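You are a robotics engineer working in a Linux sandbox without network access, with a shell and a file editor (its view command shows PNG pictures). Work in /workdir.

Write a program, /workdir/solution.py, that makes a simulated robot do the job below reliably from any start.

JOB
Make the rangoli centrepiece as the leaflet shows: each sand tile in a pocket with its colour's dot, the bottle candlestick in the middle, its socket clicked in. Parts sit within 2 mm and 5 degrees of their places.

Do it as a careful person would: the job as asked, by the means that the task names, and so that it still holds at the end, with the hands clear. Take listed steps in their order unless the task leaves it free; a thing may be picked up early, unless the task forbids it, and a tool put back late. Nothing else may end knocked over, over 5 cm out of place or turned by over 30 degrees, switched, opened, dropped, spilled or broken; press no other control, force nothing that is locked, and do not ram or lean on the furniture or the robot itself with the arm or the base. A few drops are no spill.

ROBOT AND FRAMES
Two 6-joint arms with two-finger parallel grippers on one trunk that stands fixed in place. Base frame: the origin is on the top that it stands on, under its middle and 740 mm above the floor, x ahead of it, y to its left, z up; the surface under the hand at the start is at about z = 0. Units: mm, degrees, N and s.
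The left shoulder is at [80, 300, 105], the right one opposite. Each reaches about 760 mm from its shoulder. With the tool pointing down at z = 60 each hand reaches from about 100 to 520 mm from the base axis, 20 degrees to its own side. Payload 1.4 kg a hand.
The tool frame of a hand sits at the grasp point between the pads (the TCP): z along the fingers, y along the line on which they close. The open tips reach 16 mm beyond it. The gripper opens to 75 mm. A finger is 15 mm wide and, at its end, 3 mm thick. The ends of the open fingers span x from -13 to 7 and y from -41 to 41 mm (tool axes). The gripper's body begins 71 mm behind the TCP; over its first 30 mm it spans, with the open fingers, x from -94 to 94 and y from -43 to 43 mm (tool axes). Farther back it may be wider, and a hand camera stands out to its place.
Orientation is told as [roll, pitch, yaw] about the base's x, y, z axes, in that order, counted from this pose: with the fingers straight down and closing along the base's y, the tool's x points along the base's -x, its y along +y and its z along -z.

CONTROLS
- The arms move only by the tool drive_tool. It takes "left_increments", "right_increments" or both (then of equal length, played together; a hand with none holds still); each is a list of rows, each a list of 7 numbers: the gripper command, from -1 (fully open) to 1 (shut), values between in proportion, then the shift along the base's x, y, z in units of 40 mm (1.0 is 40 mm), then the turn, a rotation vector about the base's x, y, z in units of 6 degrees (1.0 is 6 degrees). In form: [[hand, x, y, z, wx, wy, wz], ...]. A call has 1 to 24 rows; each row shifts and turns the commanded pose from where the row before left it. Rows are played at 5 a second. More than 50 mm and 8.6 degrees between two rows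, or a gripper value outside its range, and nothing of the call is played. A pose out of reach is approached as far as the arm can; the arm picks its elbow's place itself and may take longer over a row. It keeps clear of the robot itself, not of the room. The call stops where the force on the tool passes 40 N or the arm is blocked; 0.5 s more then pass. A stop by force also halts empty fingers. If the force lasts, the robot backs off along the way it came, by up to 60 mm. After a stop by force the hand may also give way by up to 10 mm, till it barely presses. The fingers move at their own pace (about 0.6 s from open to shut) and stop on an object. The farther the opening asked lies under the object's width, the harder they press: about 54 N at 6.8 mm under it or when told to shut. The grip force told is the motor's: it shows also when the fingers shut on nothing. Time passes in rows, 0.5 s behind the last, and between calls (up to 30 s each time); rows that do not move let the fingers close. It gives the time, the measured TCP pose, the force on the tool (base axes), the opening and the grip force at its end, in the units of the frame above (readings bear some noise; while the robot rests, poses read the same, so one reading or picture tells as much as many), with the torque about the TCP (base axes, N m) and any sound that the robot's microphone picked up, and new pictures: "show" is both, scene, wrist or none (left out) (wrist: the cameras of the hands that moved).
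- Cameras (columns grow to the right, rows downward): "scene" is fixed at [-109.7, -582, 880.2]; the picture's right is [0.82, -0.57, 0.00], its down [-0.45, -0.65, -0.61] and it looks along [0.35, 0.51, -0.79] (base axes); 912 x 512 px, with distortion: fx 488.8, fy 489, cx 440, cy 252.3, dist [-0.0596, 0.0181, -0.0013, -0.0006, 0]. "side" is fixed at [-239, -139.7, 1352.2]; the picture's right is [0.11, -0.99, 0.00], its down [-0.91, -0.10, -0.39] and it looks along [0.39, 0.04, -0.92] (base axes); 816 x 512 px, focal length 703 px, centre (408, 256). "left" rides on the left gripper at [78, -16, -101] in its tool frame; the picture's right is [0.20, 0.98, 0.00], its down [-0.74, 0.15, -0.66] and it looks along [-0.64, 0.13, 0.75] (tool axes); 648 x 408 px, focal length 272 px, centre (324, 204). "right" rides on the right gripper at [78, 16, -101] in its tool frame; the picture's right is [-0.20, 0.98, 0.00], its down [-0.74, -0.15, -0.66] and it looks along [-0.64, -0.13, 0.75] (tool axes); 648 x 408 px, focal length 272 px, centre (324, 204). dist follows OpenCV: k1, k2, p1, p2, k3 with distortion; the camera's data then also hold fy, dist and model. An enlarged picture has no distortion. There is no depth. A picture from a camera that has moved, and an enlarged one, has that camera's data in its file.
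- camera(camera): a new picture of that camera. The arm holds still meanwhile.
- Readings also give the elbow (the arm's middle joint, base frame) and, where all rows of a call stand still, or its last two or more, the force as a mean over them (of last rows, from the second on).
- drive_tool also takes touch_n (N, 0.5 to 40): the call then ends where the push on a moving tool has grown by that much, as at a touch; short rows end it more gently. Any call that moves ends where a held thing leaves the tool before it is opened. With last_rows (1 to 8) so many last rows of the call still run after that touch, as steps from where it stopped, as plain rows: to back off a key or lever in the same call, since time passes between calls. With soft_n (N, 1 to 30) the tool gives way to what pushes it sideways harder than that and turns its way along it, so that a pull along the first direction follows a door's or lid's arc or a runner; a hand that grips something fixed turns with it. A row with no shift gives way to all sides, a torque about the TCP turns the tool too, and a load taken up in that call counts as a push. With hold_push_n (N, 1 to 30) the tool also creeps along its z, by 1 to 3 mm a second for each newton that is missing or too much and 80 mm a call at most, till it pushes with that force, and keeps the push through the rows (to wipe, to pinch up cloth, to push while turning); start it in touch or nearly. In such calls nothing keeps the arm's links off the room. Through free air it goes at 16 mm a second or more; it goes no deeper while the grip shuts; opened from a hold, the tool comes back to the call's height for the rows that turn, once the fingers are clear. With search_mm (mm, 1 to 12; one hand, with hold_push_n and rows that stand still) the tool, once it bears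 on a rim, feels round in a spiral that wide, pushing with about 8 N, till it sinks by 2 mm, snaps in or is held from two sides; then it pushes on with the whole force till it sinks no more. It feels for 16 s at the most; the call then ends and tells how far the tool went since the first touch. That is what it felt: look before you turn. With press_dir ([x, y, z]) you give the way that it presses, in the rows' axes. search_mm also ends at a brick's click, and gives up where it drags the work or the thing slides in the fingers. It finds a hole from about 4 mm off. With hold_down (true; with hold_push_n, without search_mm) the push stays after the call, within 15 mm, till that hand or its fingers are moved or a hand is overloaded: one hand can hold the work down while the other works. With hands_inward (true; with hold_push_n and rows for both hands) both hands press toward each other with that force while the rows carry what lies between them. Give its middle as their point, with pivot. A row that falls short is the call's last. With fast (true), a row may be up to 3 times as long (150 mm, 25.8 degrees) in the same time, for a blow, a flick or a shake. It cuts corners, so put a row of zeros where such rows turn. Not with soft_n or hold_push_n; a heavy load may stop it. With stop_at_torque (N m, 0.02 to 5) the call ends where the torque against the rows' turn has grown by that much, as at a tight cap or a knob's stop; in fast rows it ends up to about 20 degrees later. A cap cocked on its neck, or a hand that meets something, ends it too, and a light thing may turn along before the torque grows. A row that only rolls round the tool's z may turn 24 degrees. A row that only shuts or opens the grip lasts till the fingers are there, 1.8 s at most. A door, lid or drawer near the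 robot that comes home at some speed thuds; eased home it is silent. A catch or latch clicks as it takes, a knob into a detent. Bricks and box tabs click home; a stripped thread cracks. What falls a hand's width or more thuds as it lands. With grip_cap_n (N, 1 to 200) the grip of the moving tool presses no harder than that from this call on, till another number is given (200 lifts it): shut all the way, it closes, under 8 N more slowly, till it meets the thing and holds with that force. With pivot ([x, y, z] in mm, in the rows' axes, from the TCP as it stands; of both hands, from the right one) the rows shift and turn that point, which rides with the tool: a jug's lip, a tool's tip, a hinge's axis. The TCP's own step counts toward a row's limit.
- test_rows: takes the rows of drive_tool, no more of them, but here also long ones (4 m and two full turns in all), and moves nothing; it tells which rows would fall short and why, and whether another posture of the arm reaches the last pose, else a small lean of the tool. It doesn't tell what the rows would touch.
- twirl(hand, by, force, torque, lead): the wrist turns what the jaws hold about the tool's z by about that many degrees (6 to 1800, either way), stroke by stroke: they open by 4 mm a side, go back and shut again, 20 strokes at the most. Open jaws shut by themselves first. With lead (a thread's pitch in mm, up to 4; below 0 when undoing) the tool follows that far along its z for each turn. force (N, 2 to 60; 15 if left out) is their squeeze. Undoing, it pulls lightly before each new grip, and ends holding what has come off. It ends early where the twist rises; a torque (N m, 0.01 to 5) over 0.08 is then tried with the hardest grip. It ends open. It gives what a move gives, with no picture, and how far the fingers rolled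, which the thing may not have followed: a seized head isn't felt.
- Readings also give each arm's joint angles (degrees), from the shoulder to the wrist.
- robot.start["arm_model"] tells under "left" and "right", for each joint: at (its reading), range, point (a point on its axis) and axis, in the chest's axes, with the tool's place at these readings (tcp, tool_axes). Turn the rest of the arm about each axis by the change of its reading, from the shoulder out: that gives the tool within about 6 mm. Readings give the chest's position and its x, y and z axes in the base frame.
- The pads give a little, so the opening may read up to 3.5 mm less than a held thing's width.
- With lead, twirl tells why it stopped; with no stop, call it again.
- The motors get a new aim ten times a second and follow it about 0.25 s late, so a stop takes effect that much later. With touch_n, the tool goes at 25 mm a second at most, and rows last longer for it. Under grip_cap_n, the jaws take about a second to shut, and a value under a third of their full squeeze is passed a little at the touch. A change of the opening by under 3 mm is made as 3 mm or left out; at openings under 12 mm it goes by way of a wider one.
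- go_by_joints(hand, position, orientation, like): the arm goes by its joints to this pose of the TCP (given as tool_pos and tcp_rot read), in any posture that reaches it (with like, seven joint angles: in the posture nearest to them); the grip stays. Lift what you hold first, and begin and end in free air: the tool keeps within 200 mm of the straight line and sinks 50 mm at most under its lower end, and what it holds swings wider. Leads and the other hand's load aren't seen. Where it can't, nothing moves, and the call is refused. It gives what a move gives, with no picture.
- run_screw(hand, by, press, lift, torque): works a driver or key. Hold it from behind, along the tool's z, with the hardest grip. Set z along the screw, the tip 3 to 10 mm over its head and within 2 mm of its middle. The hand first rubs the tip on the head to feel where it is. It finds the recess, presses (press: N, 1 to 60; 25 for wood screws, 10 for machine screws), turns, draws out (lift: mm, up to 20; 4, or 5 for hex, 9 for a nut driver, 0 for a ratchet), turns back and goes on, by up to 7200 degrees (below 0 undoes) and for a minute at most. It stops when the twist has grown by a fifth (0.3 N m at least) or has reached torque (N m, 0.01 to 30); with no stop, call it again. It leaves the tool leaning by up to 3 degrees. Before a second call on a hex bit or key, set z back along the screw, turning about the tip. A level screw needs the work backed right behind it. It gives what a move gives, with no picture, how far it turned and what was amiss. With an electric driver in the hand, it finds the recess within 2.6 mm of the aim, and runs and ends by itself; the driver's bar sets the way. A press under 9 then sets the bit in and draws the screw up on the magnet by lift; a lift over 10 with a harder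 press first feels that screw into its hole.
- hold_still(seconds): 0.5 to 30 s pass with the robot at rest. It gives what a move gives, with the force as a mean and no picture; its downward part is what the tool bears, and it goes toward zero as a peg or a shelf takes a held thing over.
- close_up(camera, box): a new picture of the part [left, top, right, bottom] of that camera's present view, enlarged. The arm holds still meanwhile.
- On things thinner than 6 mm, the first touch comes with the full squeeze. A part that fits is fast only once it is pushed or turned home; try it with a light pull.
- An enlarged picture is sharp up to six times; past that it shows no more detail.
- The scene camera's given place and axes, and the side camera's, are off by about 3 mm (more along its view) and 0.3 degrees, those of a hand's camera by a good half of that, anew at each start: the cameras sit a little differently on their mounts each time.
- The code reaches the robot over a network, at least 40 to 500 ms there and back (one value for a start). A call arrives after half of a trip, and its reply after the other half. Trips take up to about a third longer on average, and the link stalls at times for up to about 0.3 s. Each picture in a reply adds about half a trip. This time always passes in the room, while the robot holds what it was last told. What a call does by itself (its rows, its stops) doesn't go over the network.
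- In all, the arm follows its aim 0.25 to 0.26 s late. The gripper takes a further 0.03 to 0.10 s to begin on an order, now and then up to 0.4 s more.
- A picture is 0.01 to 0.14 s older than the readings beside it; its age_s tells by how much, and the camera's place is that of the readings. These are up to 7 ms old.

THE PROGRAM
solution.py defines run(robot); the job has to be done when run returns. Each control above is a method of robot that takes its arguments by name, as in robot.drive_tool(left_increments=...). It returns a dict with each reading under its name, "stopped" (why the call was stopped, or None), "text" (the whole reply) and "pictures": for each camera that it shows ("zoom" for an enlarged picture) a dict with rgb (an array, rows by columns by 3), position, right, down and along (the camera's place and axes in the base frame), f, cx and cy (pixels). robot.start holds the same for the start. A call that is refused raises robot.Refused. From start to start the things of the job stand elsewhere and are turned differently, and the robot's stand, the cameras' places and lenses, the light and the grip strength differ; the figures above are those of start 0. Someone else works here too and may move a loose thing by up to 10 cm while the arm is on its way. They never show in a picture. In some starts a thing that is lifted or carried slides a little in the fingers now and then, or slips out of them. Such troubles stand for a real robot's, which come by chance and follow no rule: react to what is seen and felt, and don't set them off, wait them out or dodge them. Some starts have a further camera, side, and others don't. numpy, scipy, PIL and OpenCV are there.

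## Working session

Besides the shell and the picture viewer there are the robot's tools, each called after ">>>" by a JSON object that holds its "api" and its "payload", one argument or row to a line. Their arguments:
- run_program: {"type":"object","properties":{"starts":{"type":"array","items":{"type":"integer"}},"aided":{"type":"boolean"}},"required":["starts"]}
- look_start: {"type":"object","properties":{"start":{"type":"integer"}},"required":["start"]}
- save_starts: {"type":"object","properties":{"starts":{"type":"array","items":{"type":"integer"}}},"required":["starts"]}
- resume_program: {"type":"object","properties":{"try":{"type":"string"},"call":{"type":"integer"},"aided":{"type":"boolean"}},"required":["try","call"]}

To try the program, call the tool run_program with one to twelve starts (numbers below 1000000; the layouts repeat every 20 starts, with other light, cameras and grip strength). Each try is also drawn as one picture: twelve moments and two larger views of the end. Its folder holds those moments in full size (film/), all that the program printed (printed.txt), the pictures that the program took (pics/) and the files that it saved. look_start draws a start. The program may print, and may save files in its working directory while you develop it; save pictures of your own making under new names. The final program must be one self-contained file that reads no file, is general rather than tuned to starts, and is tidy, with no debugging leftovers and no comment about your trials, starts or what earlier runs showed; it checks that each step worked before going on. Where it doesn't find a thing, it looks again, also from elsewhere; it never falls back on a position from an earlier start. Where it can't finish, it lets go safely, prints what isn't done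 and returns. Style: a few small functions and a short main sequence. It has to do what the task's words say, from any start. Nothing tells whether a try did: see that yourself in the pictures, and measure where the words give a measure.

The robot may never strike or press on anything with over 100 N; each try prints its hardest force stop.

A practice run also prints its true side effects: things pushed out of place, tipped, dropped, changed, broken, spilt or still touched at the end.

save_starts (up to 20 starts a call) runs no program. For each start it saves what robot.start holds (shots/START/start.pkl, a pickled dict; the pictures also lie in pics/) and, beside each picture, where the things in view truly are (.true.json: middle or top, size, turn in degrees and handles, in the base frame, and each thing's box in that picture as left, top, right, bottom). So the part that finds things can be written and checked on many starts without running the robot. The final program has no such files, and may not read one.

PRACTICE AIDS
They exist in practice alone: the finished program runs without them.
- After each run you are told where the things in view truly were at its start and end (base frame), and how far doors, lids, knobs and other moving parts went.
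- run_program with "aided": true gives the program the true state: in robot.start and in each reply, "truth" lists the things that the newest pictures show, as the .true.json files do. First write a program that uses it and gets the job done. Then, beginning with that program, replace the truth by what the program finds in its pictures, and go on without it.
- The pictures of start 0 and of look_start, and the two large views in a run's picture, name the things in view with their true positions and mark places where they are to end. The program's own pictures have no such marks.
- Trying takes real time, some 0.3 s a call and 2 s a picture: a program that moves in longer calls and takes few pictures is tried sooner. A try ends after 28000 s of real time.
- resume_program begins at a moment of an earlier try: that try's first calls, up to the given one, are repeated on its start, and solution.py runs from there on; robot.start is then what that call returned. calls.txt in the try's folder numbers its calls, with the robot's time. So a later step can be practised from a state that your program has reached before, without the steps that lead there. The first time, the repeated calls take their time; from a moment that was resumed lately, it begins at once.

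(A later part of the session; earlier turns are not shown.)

```bash
cd /workdir; sed -n 1,520p solution.py
```

```text
"""Build the rangoli centrepiece: tiles into their pockets, then the bottle candlestick.

The slate's printed dots calibrate both arms and their hand cameras. Every part is found by colour,
measured by its edges before the grasp and again in the fingers, and checked once it is let go.
Units are mm, degrees and N; poses are 4 x 4 matrices.
"""
from collections import Counter
from contextlib import suppress
from functools import cache, cached_property
from itertools import product
from types import SimpleNamespace

import cv2
import numpy as np
from numpy.linalg import inv, norm
from scipy.optimize import least_squares
from scipy.spatial import ConvexHull, cKDTree

cv2.setNumThreads(1)
RNG = np.random.default_rng(1)


class Trouble(Exception):
    """A step did not work."""


# ---------------------------------------------------------------- poses

def sin(angle):
    return np.sin(np.radians(angle))


def cos(angle):
    return np.cos(np.radians(angle))


def bearing(x, y):
    return np.degrees(np.arctan2(y, x))


def pose(x=0, y=0, z=0, rx=0, ry=0, rz=0):
    """A shift and a rotation vector."""
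    T = np.eye(4)
    T[:3, :3] = cv2.Rodrigues(np.radians([rx, ry, rz], dtype=float))[0]
    T[:3, 3] = x, y, z
    return T


def between(A, B):
    """The shift and the rotation vector from A to B, in the axes that both are given in."""
    R = B[:3, :3] @ A[:3, :3].T
    axis = np.array([R[2, 1] - R[1, 2], R[0, 2] - R[2, 0], R[1, 0] - R[0, 1]]) / 2
    return np.r_[B[:3, 3] - A[:3, 3], axis * bearing((np.trace(R) - 1) / 2, norm(axis)) / (norm(axis) + 1e-12)]


def moved(T, step):
    """T shifted and turned about its own origin; undoes between()."""
    out = pose(0, 0, 0, *step[3:]) @ T
    out[:3, 3] = T[:3, 3] + step[:3]
    return out


def apply(T, points):
    return np.asarray(points, float) @ T[:3, :3].T + T[:3, 3]


def heading(T):
    return bearing(T[0, 0], T[1, 0])


def tilt(T):
    return bearing(T[2, 2], norm(T[:2, 2]))


# ---------------------------------------------------------------- the arms

SIDE = {"left": -1, "right": 1}
UPPER_ARM, FOREARM, FOREARM_BEND, WRIST, WRIST_TO_TCP = 264.05, 252.25, 13.77, 74.0, np.array([44.0, 0, 166.3])
JOINT_LOW, JOINT_HIGH = np.array([-118, -86, 28, -87.5, -86, -117]), np.array([118, 116, 173, 87.5, 86, 117])
FINGERS_DOWN = pose(ry=180)
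# Mean and spread of an arm's errors: base place and tilt, joint zeros, sag, camera mount, play of the first joint.
ERROR_MEAN = np.array([0] * 11 + [0.45, 0.9, 1.1, 1.5] + [0] * 6 + [0.11])
ERROR_SPREAD = np.array([5] * 3 + [1] * 2 + [2] * 6 + [0.3, 0.5, 0.4, 0.8] + [2] * 3 + [0.2] * 3 + [0.05])


def arm_base(hand):
    return np.array([60, -300 * SIDE[hand], 105])


def links(hand, q):
    """Poses of the elbow, the wrist and the tool for six joint angles."""
    elbow = pose(*arm_base(hand), rz=q[0]) @ pose(20, ry=q[1]) @ pose(z=UPPER_ARM, ry=q[2] - FOREARM_BEND)
    wrist = elbow @ pose(z=FOREARM, ry=q[3] + FOREARM_BEND)
    return elbow, wrist, wrist @ pose(z=WRIST, rx=q[4]) @ pose(rz=q[5]) @ pose(*WRIST_TO_TCP)


def joints(hand, T):
    """Joint angles for a tool pose; out of reach they break the elbow's limit."""
    x, y, z = apply(T, -WRIST_TO_TCP) - arm_base(hand)
    ahead = 1 if abs(bearing(x, y)) < 120 else -1
    swing = bearing(ahead * x, ahead * y)
    R = pose(rz=-swing) @ T
    pitch = bearing(R[2, 2], R[0, 2]) % 360
    out, up = ahead * np.hypot(x, y) - 20 - WRIST * sin(pitch), z - WRIST * cos(pitch)
    fold = (out ** 2 + up ** 2 - UPPER_ARM ** 2 - FOREARM ** 2) / (2 * UPPER_ARM * FOREARM)
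    fold = np.degrees(np.arccos(np.clip(fold, -1, 1)))
    shoulder = bearing(up, out) - bearing(UPPER_ARM + FOREARM * cos(fold), FOREARM * sin(fold))
    elbow = fold + FOREARM_BEND
    return np.array([swing, shoulder, elbow, pitch - shoulder - elbow,
                     -np.degrees(np.arcsin(R[1, 2])), bearing(R[1, 1], R[1, 0])])


def leeway(q):
    """Degrees left to the nearest joint limit."""
    return min((q - JOINT_LOW).min(), (JOINT_HIGH - q).min())


def balls(hand, q):
    """Balls (x, y, z, radius) that cover an arm: eight up to the elbow, five on the forearm, three on the hand."""
    base, (elbow, wrist, tool) = pose(*arm_base(hand), rz=q[0]), links(hand, q)
    middles = [apply(base, [(0, 0, -60), (0, 0, 0)]), np.linspace(apply(base, [20, 0, 0]), elbow[:3, 3], 7)[:-1],
               np.linspace(elbow[:3, 3], wrist[:3, 3], 5), apply(wrist, [-80, 0, WRIST]),
               apply(tool, [(-37, 0, -51), (78, 17 * SIDE[hand], -120)])]
    return np.c_[np.vstack(middles), [52] * 2 + [36] * 6 + [58] * 5 + [48, 76, 30]]


def gap(some, others):
    return (norm(some[:, None, :3] - others[:, :3], axis=2) - some[:, 3:] - others[:, 3]).min()


def true_tool(hand, errors, q, play=0):
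    """Where the tool really is when the motors read q."""
    elbow = UPPER_ARM * sin(q[1])
    forearm = FOREARM * sin(q[1] + q[2] - FOREARM_BEND)
    grip = (WRIST + 56 * cos(q[4])) * sin(q[1:4].sum()) + 9 * cos(q[5]) * cos(q[1:4].sum())
    load = np.array([(3.5 * elbow + 2.2 * forearm + grip) / 1000, (2.2 * forearm + grip) / 1000, grip / 200,
                     0.28 * sin(q[4]) * cos(q[1:4].sum())])
    T = links(hand, q + errors[5:11] + np.r_[errors[21] * play, errors[11:15] * load, 0])[2]
    return pose(*arm_base(hand)) @ pose(*errors[:5]) @ pose(*-arm_base(hand)) @ T

# ---------------------------------------------------------------- pictures

# Greenness, warmth and brightness, each from and to, with the table's green as the standard.
COLOURS = {"green": (0.14, 0.5, -0.2, 0.25, 60, 999), "white": (-0.13, 0.12, -0.12, 0.2, 165, 999),
           "cream": (-0.1, 0.24, 0.13, 0.52, 110, 999), "red": (-1.1, -0.42, 0.45, 1, 55, 999),
           "blue": (-1, -0.1, -1, -0.4, 25, 999), "yellow": (0.25, 1, 0.45, 1, 115, 999),
           "orange": (-0.42, 0.15, 0.35, 1, 70, 999), "brass": (-0.3, 0.55, 0.45, 1, 30, 225),
           "wood": (-0.05, 0.1, 0.42, 0.72, 80, 999), "shade": (-0.05, 0.05, 0, 0.35, 90, 999)}


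def bits_of(names):
    return sum(1 << k for k, colour in enumerate(COLOURS) if colour in names.split())


class View:
    """A hand camera's picture; its pose follows the arm's calibration."""

    def __init__(self, arm, picture):
        self.arm, self.rgb, self.width, self.play = arm, picture["rgb"], arm.width, arm.play
        self.f, self.centre = picture["f"], np.array([picture["cx"], picture["cy"]]) - 0.5
        self.q = joints(arm.hand, camera_pose(picture) @ inv(arm.mount))
        self.update()

    def update(self):
        self.tool = true_tool(self.arm.hand, self.arm.errors, self.q, self.play)
        self.T = self.tool @ self.arm.mount @ pose(*self.arm.errors[15:21])

    @cached_property
    def colours(self):
        return colour_bits(balanced(self))

    def mask(self, colours):
        return (self.colours & bits_of(colours) > 0).astype(np.uint8)

    def pixels(self, points):
        P = apply(inv(self.T), points)
        return P[..., :2] / np.maximum(P[..., 2:], 1) * self.f + self.centre

    def scale(self, points):
        """Pixels per mm at these points."""
        return self.f / np.maximum(apply(inv(self.T), points)[..., 2], 1)

    def ground(self, pixels, z):
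        ray = np.insert((pixels - self.centre) / self.f, 2, 1, axis=-1) @ self.T[:3, :3].T
        return self.T[:3, 3] + ray * (z - self.T[2, 3]) / np.minimum(ray[..., 2:], -0.05)

    def contains(self, pixels, border=0):
        return ((pixels >= border) & (pixels <= np.array(self.rgb.shape[1::-1]) - 1 - border)).all(-1)


def camera_pose(picture):
    T = np.eye(4)
    T[:3] = np.transpose([picture[key] for key in ("right", "down", "along", "position")])
    return T


def sample(image, pixels):
    flat = np.clip(pixels, -9, 9999).reshape(len(pixels), -1, 2).astype(np.float32)
    return cv2.remap(image, flat, None, cv2.INTER_LINEAR).reshape(pixels.shape[:-1] + image.shape[2:])


# ---------------------------------------------------------------- the slate (its frame is on its top face)

SLATE_TOP, SLATE_RADIUS, POCKET_DEPTH = 20, 124, 6
DOTS = np.array([(r * cos(a + turn), r * sin(a + turn), z, size) for turn in range(0, 360, 60) for r, a, z, size in [
    (74, 0, -6.1, 6.5), (95, 30, -6.1, 6.5), (40, 30, 0, 1.5), (48, 30, 0, 2.1), (58, 30, 0, 2.9), (113, 0, 0, 3.4),
    (115, 8, 0, 2.5), (115, -8, 0, 2.5), (117, 15, 0, 1.7), (117, -15, 0, 1.7)]])


def bright_dots(view):
    """Middle and radius, in pixels, of each small bright ellipse."""
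    grey = cv2.GaussianBlur(view.rgb.max(2).astype(np.float32), (0, 0), 0.6)
    grey -= cv2.morphologyEx(grey, cv2.MORPH_OPEN, np.ones((int(view.f / 7),) * 2, np.uint8))
    found = []
    for level in (45, 85):
        _, labels, boxes, _ = cv2.connectedComponentsWithStats((grey > level).astype(np.uint8), connectivity=4)
        for label, (x, y, w, h, area) in enumerate(boxes):
            if 3 < area and w * h < 2.5 * area and max(w, h) < view.f / 6 and view.contains(
                    np.array([[x, y], [x + w, y + h]]), 2).all():
                crop = np.s_[y - 1:y + h + 1, x - 1:x + w + 1]
                own = (labels[crop] == label).astype(np.uint8)
                weight = np.clip((grey[crop] / np.percentile(grey[crop][own > 0], 80) - 0.25) / 0.55, 0, 1)
                m = cv2.moments((weight * cv2.dilate(own, None)).astype(np.float32))
                dot = x - 1 + m["m10"] / m["m00"], y - 1 + m["m01"] / m["m00"], np.sqrt(m["m00"] / np.pi)
                is_ellipse = m["m00"] ** 2 > 10.5 * np.sqrt(max(m["mu20"] * m["mu02"] - m["mu11"] ** 2, 0))
                if is_ellipse and all(np.hypot(dot[0] - u, dot[1] - v) > 2 for u, v, _ in found):
                    found.append(dot)
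    return np.reshape(found, (-1, 3))


def dot_radius(view, points, size):
    """Pixels that a level dot's radius comes to."""
    ray = view.T[:3, 3] - points
    return size * view.scale(points) ** 1.5 * np.sqrt(np.abs(ray[:, 2]) / view.f)


def slate_guesses(view, dots):
    """Likely slate poses, by a vote of the dots."""
    points = view.ground(dots[:, :2], SLATE_TOP)
    size = dots[:, 2] / dot_radius(view, points, 1)
    i, j = np.nonzero((np.abs(np.log(size[:, None] / DOTS[:, 3])) < 0.4) & (norm(points, axis=1) < 800)[:, None])
    votes = []
    for turn, scale in product(range(0, 60, 2) if len(i) else (), (0.9, 1, 1.1)):
        middles = points[i, :2] - scale * apply(pose(rz=turn), DOTS[j, :3])[:, :2]
        count = cKDTree(middles).query_ball_point(middles, 4, return_length=True)
        votes.append((count.max(), *middles[count.argmax()], turn, scale))
    eye = view.T[:3, 3]
    return [pose(*eye + ([x, y, SLATE_TOP] - eye) / scale, rz=turn) for _, x, y, turn, scale in sorted(votes)[:-5:-1]]


def match_slate(views, dots, S, reaches):
    """Refine the slate's pose on ever nearer dots; gives the number of dots matched and the pose."""
    start = S
    for reach in reaches:
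        pairs = []
        for view, seen in zip(views, dots):
            points = apply(S, DOTS[:, :3])
            miss, k = cKDTree(seen[:, :2]).query(view.pixels(points))
            ratio = seen[k, 2] / (dot_radius(view, points, DOTS[:, 3]) + 0.3)
            good = (miss < reach * view.scale(points) + 0.4) & (ratio > 0.6) & (ratio < 1.5)
            pairs.append((view, DOTS[good, :3], seen[k[good], :2]))
        count = sum(len(model) for _, model, _ in pairs)
        if count < 6:
            return 0, start
        S = moved(start, least_squares(lambda x: np.concatenate(
            [(view.pixels(apply(moved(start, x), model)) - seen).ravel() for view, model, seen in pairs]
            + [x * 0.03]), between(start, S), loss="cauchy", f_scale=0.3 * max(1, reach), xtol=1e-3).x)
    return count, S


def see_slate(views, expected=None):
    """The slate's pose as these pictures (all from one place) show it, or None."""
    dots = [np.vstack([bright_dots(view), [-99, -99, 1]]) for view in views]
    count, S = (0, None) if expected is None else match_slate(views, dots, expected, (3, 2, 1, 0.5, 0.4))
    if count < 12:
        fits = [match_slate(views, dots, guess, (5, 4, 3, 2, 1, 0.5)) for guess in slate_guesses(views[0], dots[0])]
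        count, S = max([(count + 2, S)] * (count > 0) + [fit for fit in fits if fit[0] > 13] + [(0, None)],
                       key=lambda fit: fit[0])
    if count < 10 or tilt(S) > 12:
        return None
    return S if expected is None else S @ pose(rz=60 * round((heading(expected) - heading(S)) / 60))


def calibrate(arms, sightings, S):
    """Fit the arms' errors and the slate's place to the sightings (view, slate in camera); gives the slate's pose."""
    def misfit(x):
        for arm, errors in zip(arms, x[3:].reshape(len(arms), -1)):
            arm.errors = ERROR_MEAN + ERROR_SPREAD * errors
        slate, out = pose(x[0], x[1], SLATE_TOP, rz=x[2]), [x[3:]]
        for view, seen in sightings:
            view.update()
            out.append(between(slate, view.T @ seen) / [0.5, 0.5, 0.5, 0.12, 0.12, 0.12] * 200 / max(200, seen[2, 3]))
        return np.concatenate(out)

    x = np.r_[S[:2, 3], heading(S), np.ravel([(arm.errors - ERROR_MEAN) / ERROR_SPREAD for arm in arms])]
    x = least_squares(misfit, x, max_nfev=8, ftol=1e-2, method="trf", x_scale="jac").x
    x = least_squares(misfit, x, loss="soft_l1", f_scale=2, max_nfev=8, ftol=1e-2, x_scale="jac").x
    residues = np.abs(misfit(x))
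    if residues[:len(x) - 3].max() > 4.5 or (residues[len(x) - 3:].reshape(-1, 6).max(1) > 8).sum() > 2:
        raise Trouble("the slate has not stood still")
    return pose(x[0], x[1], SLATE_TOP, rz=x[2])


# ---------------------------------------------------------------- shapes

class Shape:
    """An outline swept along a profile of (scale, height, colour from there on), from the foot up the outside."""

    def __init__(self, outline, profile):
        colours = np.array([step[2] for step in profile[:-1]])
        self.outline, self.bits = np.array(outline, float), np.array([bits_of(names) for names in colours])
        scale, z = np.array([step[:2] for step in profile], float).T
        V = self.corners = np.array([np.insert(self.outline * s, 2, h, axis=1) for s, h in zip(scale, z)])
        W = self.next = np.roll(V, -1, axis=1)
        self.normals = np.cross(W[1:] - V[:-1], V[1:] - W[:-1])
        self.triangles = np.concatenate([np.stack(t, 2).reshape(-1, 3, 3) for t in (
            (V[:-1], W[:-1], W[1:]), (V[:-1], W[1:], V[1:]))])
        bend, named = np.diff(bearing(np.diff(scale), np.diff(z))), colours != ""
        self.drawn = (cos(bend) < 0.8) | (colours[1:] != colours[:-1]) & named[1:] & named[:-1]
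        self.height, self.skin = z.max(), np.vstack([V, (V + W) / 2])[:, ::1 + len(outline) // 12].reshape(-1, 3)

    def facing(self, T, eye):
        return ((apply(inv(T), eye) - self.corners[:-1]) * self.normals).sum(2) > 0

    def patch(self, T, eye, colours):
        """Corners of the faces of these colours that face the eye."""
        faces = self.facing(T, eye) & (self.bits & bits_of(colours) > 0)[:, None]
        return apply(T, np.vstack([V[rings][faces] for V in (self.corners, self.next) for rings in np.s_[:-1, 1:]]))

    def edges(self, T, eye):
        """Points along the creases and outlines that face the eye, their directions, and the colours to each side."""
        V, W, front = apply(T, self.corners), apply(T, self.next), self.facing(T, eye)
        around = (front[1:] != front[:-1]) | (front[1:] & self.drawn[:, None])
        upward = front != np.roll(front, 1, axis=1)
        a, b = np.vstack([V[1:-1][around], V[:-1][upward]]), np.vstack([W[1:-1][around], V[1:][upward]])
        counts = np.round(norm(b - a, axis=1) / 1.5).astype(int)
        share = np.concatenate([(np.arange(n) + 0.5) / max(n, 1) for n in counts])
        a, along = np.repeat(a, counts, 0), np.repeat(b - a, counts, 0)
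        bits = self.bits[:, None] * front
        sides = np.vstack([np.dstack([bits[:-1], bits[1:]])[around], np.dstack([bits, np.roll(bits, 1, 1)])[upward]])
        return a + share[:, None] * along, along / norm(along, axis=1, keepdims=True), np.repeat(sides, counts, 0)


def prism(outline, height):
    return Shape(outline, [(0, 0, ""), (1, 0, ""), (1, height, ""), (0, height, "")])


CIRCLE = [(cos(a), sin(a)) for a in range(0, 360, 10)]
PETAL = [(-27.7, 0), (-8, -12), (6, -15), (17, -11.3), (27.9, 0), (17, 11.3), (6, 15), (-8, 12)]
DIAMOND = [(-19.8, 0), (0, -12), (19.8, 0), (0, 12)]
TILES = {"yellow petal": PETAL, "red petal": PETAL, "white diamond": DIAMOND, "blue diamond": DIAMOND}
TILE_FACES = {kind: kind.split()[0].replace("white", "white shade") for kind in TILES}
PROFILES = {
    "bottle": [(0, 0, ""), (23, 0, ""), (26.3, 4, "glass"), (26.9, 12, "blue"), (26.9, 30, "band"), (26.9, 36, "red"),
               (26.9, 58, "band"), (26.9, 64, "yellow brass"), (26.9, 86, "brass orange"), (24, 99, "brass orange"),
               (19.7, 105.5, ""), (14.3, 110.5, ""), (12.8, 115, "glass"), (13.2, 122, "blue"), (13, 136, "glass"),
               (12.1, 137.5, ""), (13.5, 144, ""), (12.6, 150, ""), (9.5, 150, ""), (9.5, 125, "")],
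    "ring": [(16.6, 0, ""), (21, 0, ""), (23.2, 1.5, "orange"), (23.2, 10.3, "wood"), (21.4, 12.1, "orange"),
             (16.9, 12.1, "wood"), (15.5, 10.7, ""), (15.5, 0.8, ""), (16.6, 0, ""), (21, 0, "")],
    "socket": [(0, 0, ""), (7.5, 0, ""), (8.7, 3, ""), (8.7, 12, ""), (17, 12, "brass"), (17, 16, "brass"),
               (13, 16, "brass"), (13, 36.8, "brass"), (11.7, 38, "brass"), (10.4, 36.8, ""), (10.4, 18, ""),
               (0, 18, "")],
    "dish": [(15, 0, ""), (25.5, 0, ""), (28, 2, ""), (28, 11, "white"), (26.3, 11, "white"), (26.3, 3, "white"),
             (13.4, 3, ""), (13.4, 1, ""), (15, 0, ""), (25.5, 0, "")],
    "candle": [(0, 0, ""), (8.8, 0, ""), (10, 1.7, ""), (10, 12, "cream white wood"), (10, 74.6, "cream white"),
               (0, 74.6, "")]}
SHAPES = {kind: Shape(TILES[kind], [(0, 0, ""), (0.83, 0, "foot"), (1, 1.2, "wood"), (1, 9, face), (1, 18, face),
                                    (0, 18, "")]) for kind, face in TILE_FACES.items()}
SHAPES.update({kind: Shape(CIRCLE, profile) for kind, profile in PROFILES.items()})
UPPER_ARM_SHAPE = prism(np.array(CIRCLE[::6]) * 50, UPPER_ARM + 50)


def corners_of(kind, T):
    return apply(T, SHAPES[kind].skin)


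def hand_blocks(hand, width):
    """The hand as blocks, each between two rectangles (x from, x to, y from, y to, z) in the tool's axes."""
    levels = [(-5, 3, 16), (-18, 7, 0), (-48, 19, -32), (-88, 32, -50)]
    fingers = [[(x, 7, side * width / 2, side * (width / 2 + thick), z) for x, thick, z in pair]
               for side in (-1, 1) for pair in zip(levels, levels[1:])]
    half, y = max(48, width / 2 + 32), 16 * SIDE[hand]
    boxes = [(-94, 7, -half, half, -57, -85), (-94, -15, -30, 30, -85, -170), (62, 94, y - 22, y + 22, -86, -135)]
    return fingers + [[(*box[:4], z) for z in box[4:]] for box in boxes]


def block_points(block, across, along):
    return np.array([(x, y, z) for x0, x1, y0, y1, z in np.linspace(*block, 2 + (block[0][4] - block[1][4]) // along)
                     for x in np.linspace(x0, x1, 2 + int((x1 - x0) / across))
                     for y in np.linspace(y0, y1, 2 + int(abs(y1 - y0) / across))])


@cache
def hand_points(hand, width):
    return np.vstack([block_points(block, 14, 4 if k < 6 else 14) for k, block in enumerate(hand_blocks(hand, width))])


@cache
def grasp_points(hand, opening, width):
    """Points of the open hand, and of its fingertips once they have closed."""
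    closed = hand_points(hand, width)
    return np.vstack([hand_points(hand, opening), closed[closed[:, 2] > 4]])


@cache
def finger_triangles(hand, width):
    blocks = [block_points(block, 999, 999) for block in hand_blocks(hand, width)[:7]]
    return np.concatenate([corners[ConvexHull(corners).simplices] for corners in blocks])


def triangles_of(solids):
    """Each solid is a shape and its pose."""
    return np.concatenate([apply(T, shape.triangles) for shape, T in solids])


def hidden(points, eye, triangles):
    """Which points the triangles hide from the eye."""
    triangles = (triangles - eye)[np.abs(np.linalg.det(triangles - eye)) > 1]
    a, b, c = ((points - eye).astype(np.float32) @ m.T for m in inv(triangles).astype(np.float32).transpose(2, 0, 1))
    return ((a > 0) & (b > 0) & (c > 0) & (a + b + c > 1 + 1 / norm(points - eye, axis=1, keepdims=True))).any(1)


def in_sight(view, points, solids):
    """Which points are in the picture, and hidden neither by the solids nor by the camera's own hand and upper arm."""
    elbow, _, tool = links(view.arm.hand, view.q)
    upper_arm = view.tool @ inv(tool) @ elbow @ pose(ry=FOREARM_BEND - view.q[2]) @ pose(z=-UPPER_ARM - 50)
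    screens = [apply(view.tool, finger_triangles(view.arm.hand, round(view.width - 0.5))),
               triangles_of([(UPPER_ARM_SHAPE, upper_arm), *solids])]
    clear = view.contains(view.pixels(points), 4)
    if clear.any():
        clear[clear] = ~hidden(points[clear], view.T[:3, 3], np.vstack(screens))
    return clear


# ---------------------------------------------------------------- measuring a part by its edges

def edge_clues(view, shape, T, reach, others):
    """For each visible edge point: how a step of the pose moves it, and where (mm) and how clearly edges cross it."""
    points, along, sides = shape.edges(T, view.T[:3, 3])
    keep = in_sight(view, points, [(shape, T), *others])
    if keep.sum() < 3:
        return np.zeros((0, 6)), np.zeros((0, 4)), np.zeros((0, 4)), np.zeros((0, 1))
    points, along, sides = points[keep], along[keep], sides[keep].T[..., None]
    pixels, scale = view.pixels(points), view.scale(points)[:, None]
    along = view.pixels(points + along) - pixels
    across = along[:, ::-1] * [1, -1] / (norm(along, axis=1, keepdims=True) + 1e-9)
    own = apply(inv(T), points)
    slopes = np.transpose([((view.pixels(apply(moved(T, step), own)) - pixels) * across).sum(1)
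                           for step in np.eye(6) / 10]) * 10 / scale
    grain = max(0.12, 0.6 / scale.mean())
    offsets = np.arange(-reach - 4 * grain, reach + 4 * grain, grain)
    image = cv2.medianBlur(view.rgb, int(1.4 * scale.mean()) | 1).astype(np.float32)
    image = cv2.GaussianBlur(image, (0, 0), grain * scale.mean())
    strip = sum(sample(image, (pixels + k * along)[:, None] + (across * scale)[:, None] * offsets[:, None])
                for k in np.linspace(-1.2, 1.2, 7)) / 7
    contrast = norm(strip[:, 2:] - strip[:, :-2], axis=2) / np.sqrt(strip[:, 1:-1].mean(2) + 20)
    left, mid, right = contrast[:, :-2], contrast[:, 1:-1], contrast[:, 2:]
    places = offsets[2:-2] + grain * np.clip((right - left) / (4 * mid - 2 * left - 2 * right + 1e-9), -0.5, 0.5)
    strength = np.where((mid >= left) & (mid > right), np.minimum(mid, 4) ** 2, 0)
    strength *= mid / (cv2.dilate(mid, np.ones((1, 7))) + 1e-9)
    colours = colour_bits(strip * view.arm.gain, 0.12)
    fitting = ((sides == 0) | (sides & [colours[:, :-4], colours[:, 4:]] > 0)).all(0) & (strength > 0)
    strength *= np.where(fitting | ~fitting.any(1, keepdims=True), 1, 0.05)
    best = np.argsort(-strength + np.abs(places) / 10, axis=1)[:, :4]
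    return slopes, np.take_along_axis(places, best, 1), np.take_along_axis(strength, best, 1), grain + 0 * scale


def fit_edges(views, shape, T, spread, reach=3, others=()):
    """The pose that fits the edges best, mostly within spread of T, and the share of its edges that were found."""
    start, stiffness = T, 1 / np.square(spread)
    for reach, tries in ((reach, 60), (1.5, 12), (1.2, 1)):
        slopes, places, strength, grain = map(np.concatenate, zip(
            *[edge_clues(view, shape, T, reach, others) for view in views]))
        if len(slopes) < 12:
            return start, 0
        steps = np.random.default_rng(0).normal(size=(tries, 6)) * np.minimum(spread, reach / 2) * np.linspace(
            0, 2, tries)[:, None]
        for blur in np.geomspace(reach / 4, 0.12, 10):
            variance, strain = blur ** 2 + grain ** 2, 4 + (steps - between(T, start)) ** 2 @ stiffness
            weight = strength * np.exp(-0.5 * (places - (steps @ slopes.T)[..., None]) ** 2 / variance)
            support, pull = weight.sum(2), stiffness * 10 / strain[:, None] * len(slopes) / 20
            weight /= (support[..., None] + 1) * variance
            H = slopes.T * weight.sum(2)[:, None] @ slopes + pull[:, None] * np.eye(6)
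            g = (weight * places).sum(2) @ slopes + pull * between(T, start)
            steps = np.linalg.solve(H, g[..., None])[..., 0]
        best = np.argmax(20 * np.log1p(support).mean(1) - 5 * np.log(strain))
        T = moved(T, steps[best])
    return T, (support[best] > 0.7).mean()


# ---------------------------------------------------------------- finding parts by their colours

TABLE_GREEN = np.array([160, 185, 157])
# The colours whose blobs give a part away, the big parts first.
KEYS = [("bottle", "red"), ("bottle", "red yellow brass"), ("dish", "white"), ("ring", "orange"),
        *[(kind, kind.split()[0]) for kind in TILES], ("candle", "cream white"), ("socket", "brass")]


def tints(rgb):
    r, g, b = np.moveaxis(rgb, -1, 0)
    brightness = np.maximum(np.maximum(r, g), b) + 1
    return (2 * g - r - b) / brightness, (r - b) / brightness, brightness


def colour_bits(rgb, slack=0):
    """For each pixel, one bit for each colour that it may have."""
    green, warm, bright = tints(rgb.astype(np.float32))
    return sum(((green > a - slack) & (green < b + slack) & (warm > c - slack) & (warm < d + slack)
                & (bright > e * (1 - 4 * slack)) & (bright < f * (1 + slack))).astype(np.uint16) << k
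               for k, (a, b, c, d, e, f) in enumerate(COLOURS.values()))


def colour_cast(views):
    """The gains that undo a camera's colour cast, from what is bright in the middle of the table."""
    rgb = np.vstack([sample(view.rgb, view.pixels(MAP_POINTS[120:325:3, 150:650:3])).reshape(-1, 3) for view in views])
    bright = rgb.max(1)
    return TABLE_GREEN / np.median(rgb[bright > 0.7 * np.percentile(bright[bright > 0], 90)], axis=0)


def balanced(view):
```

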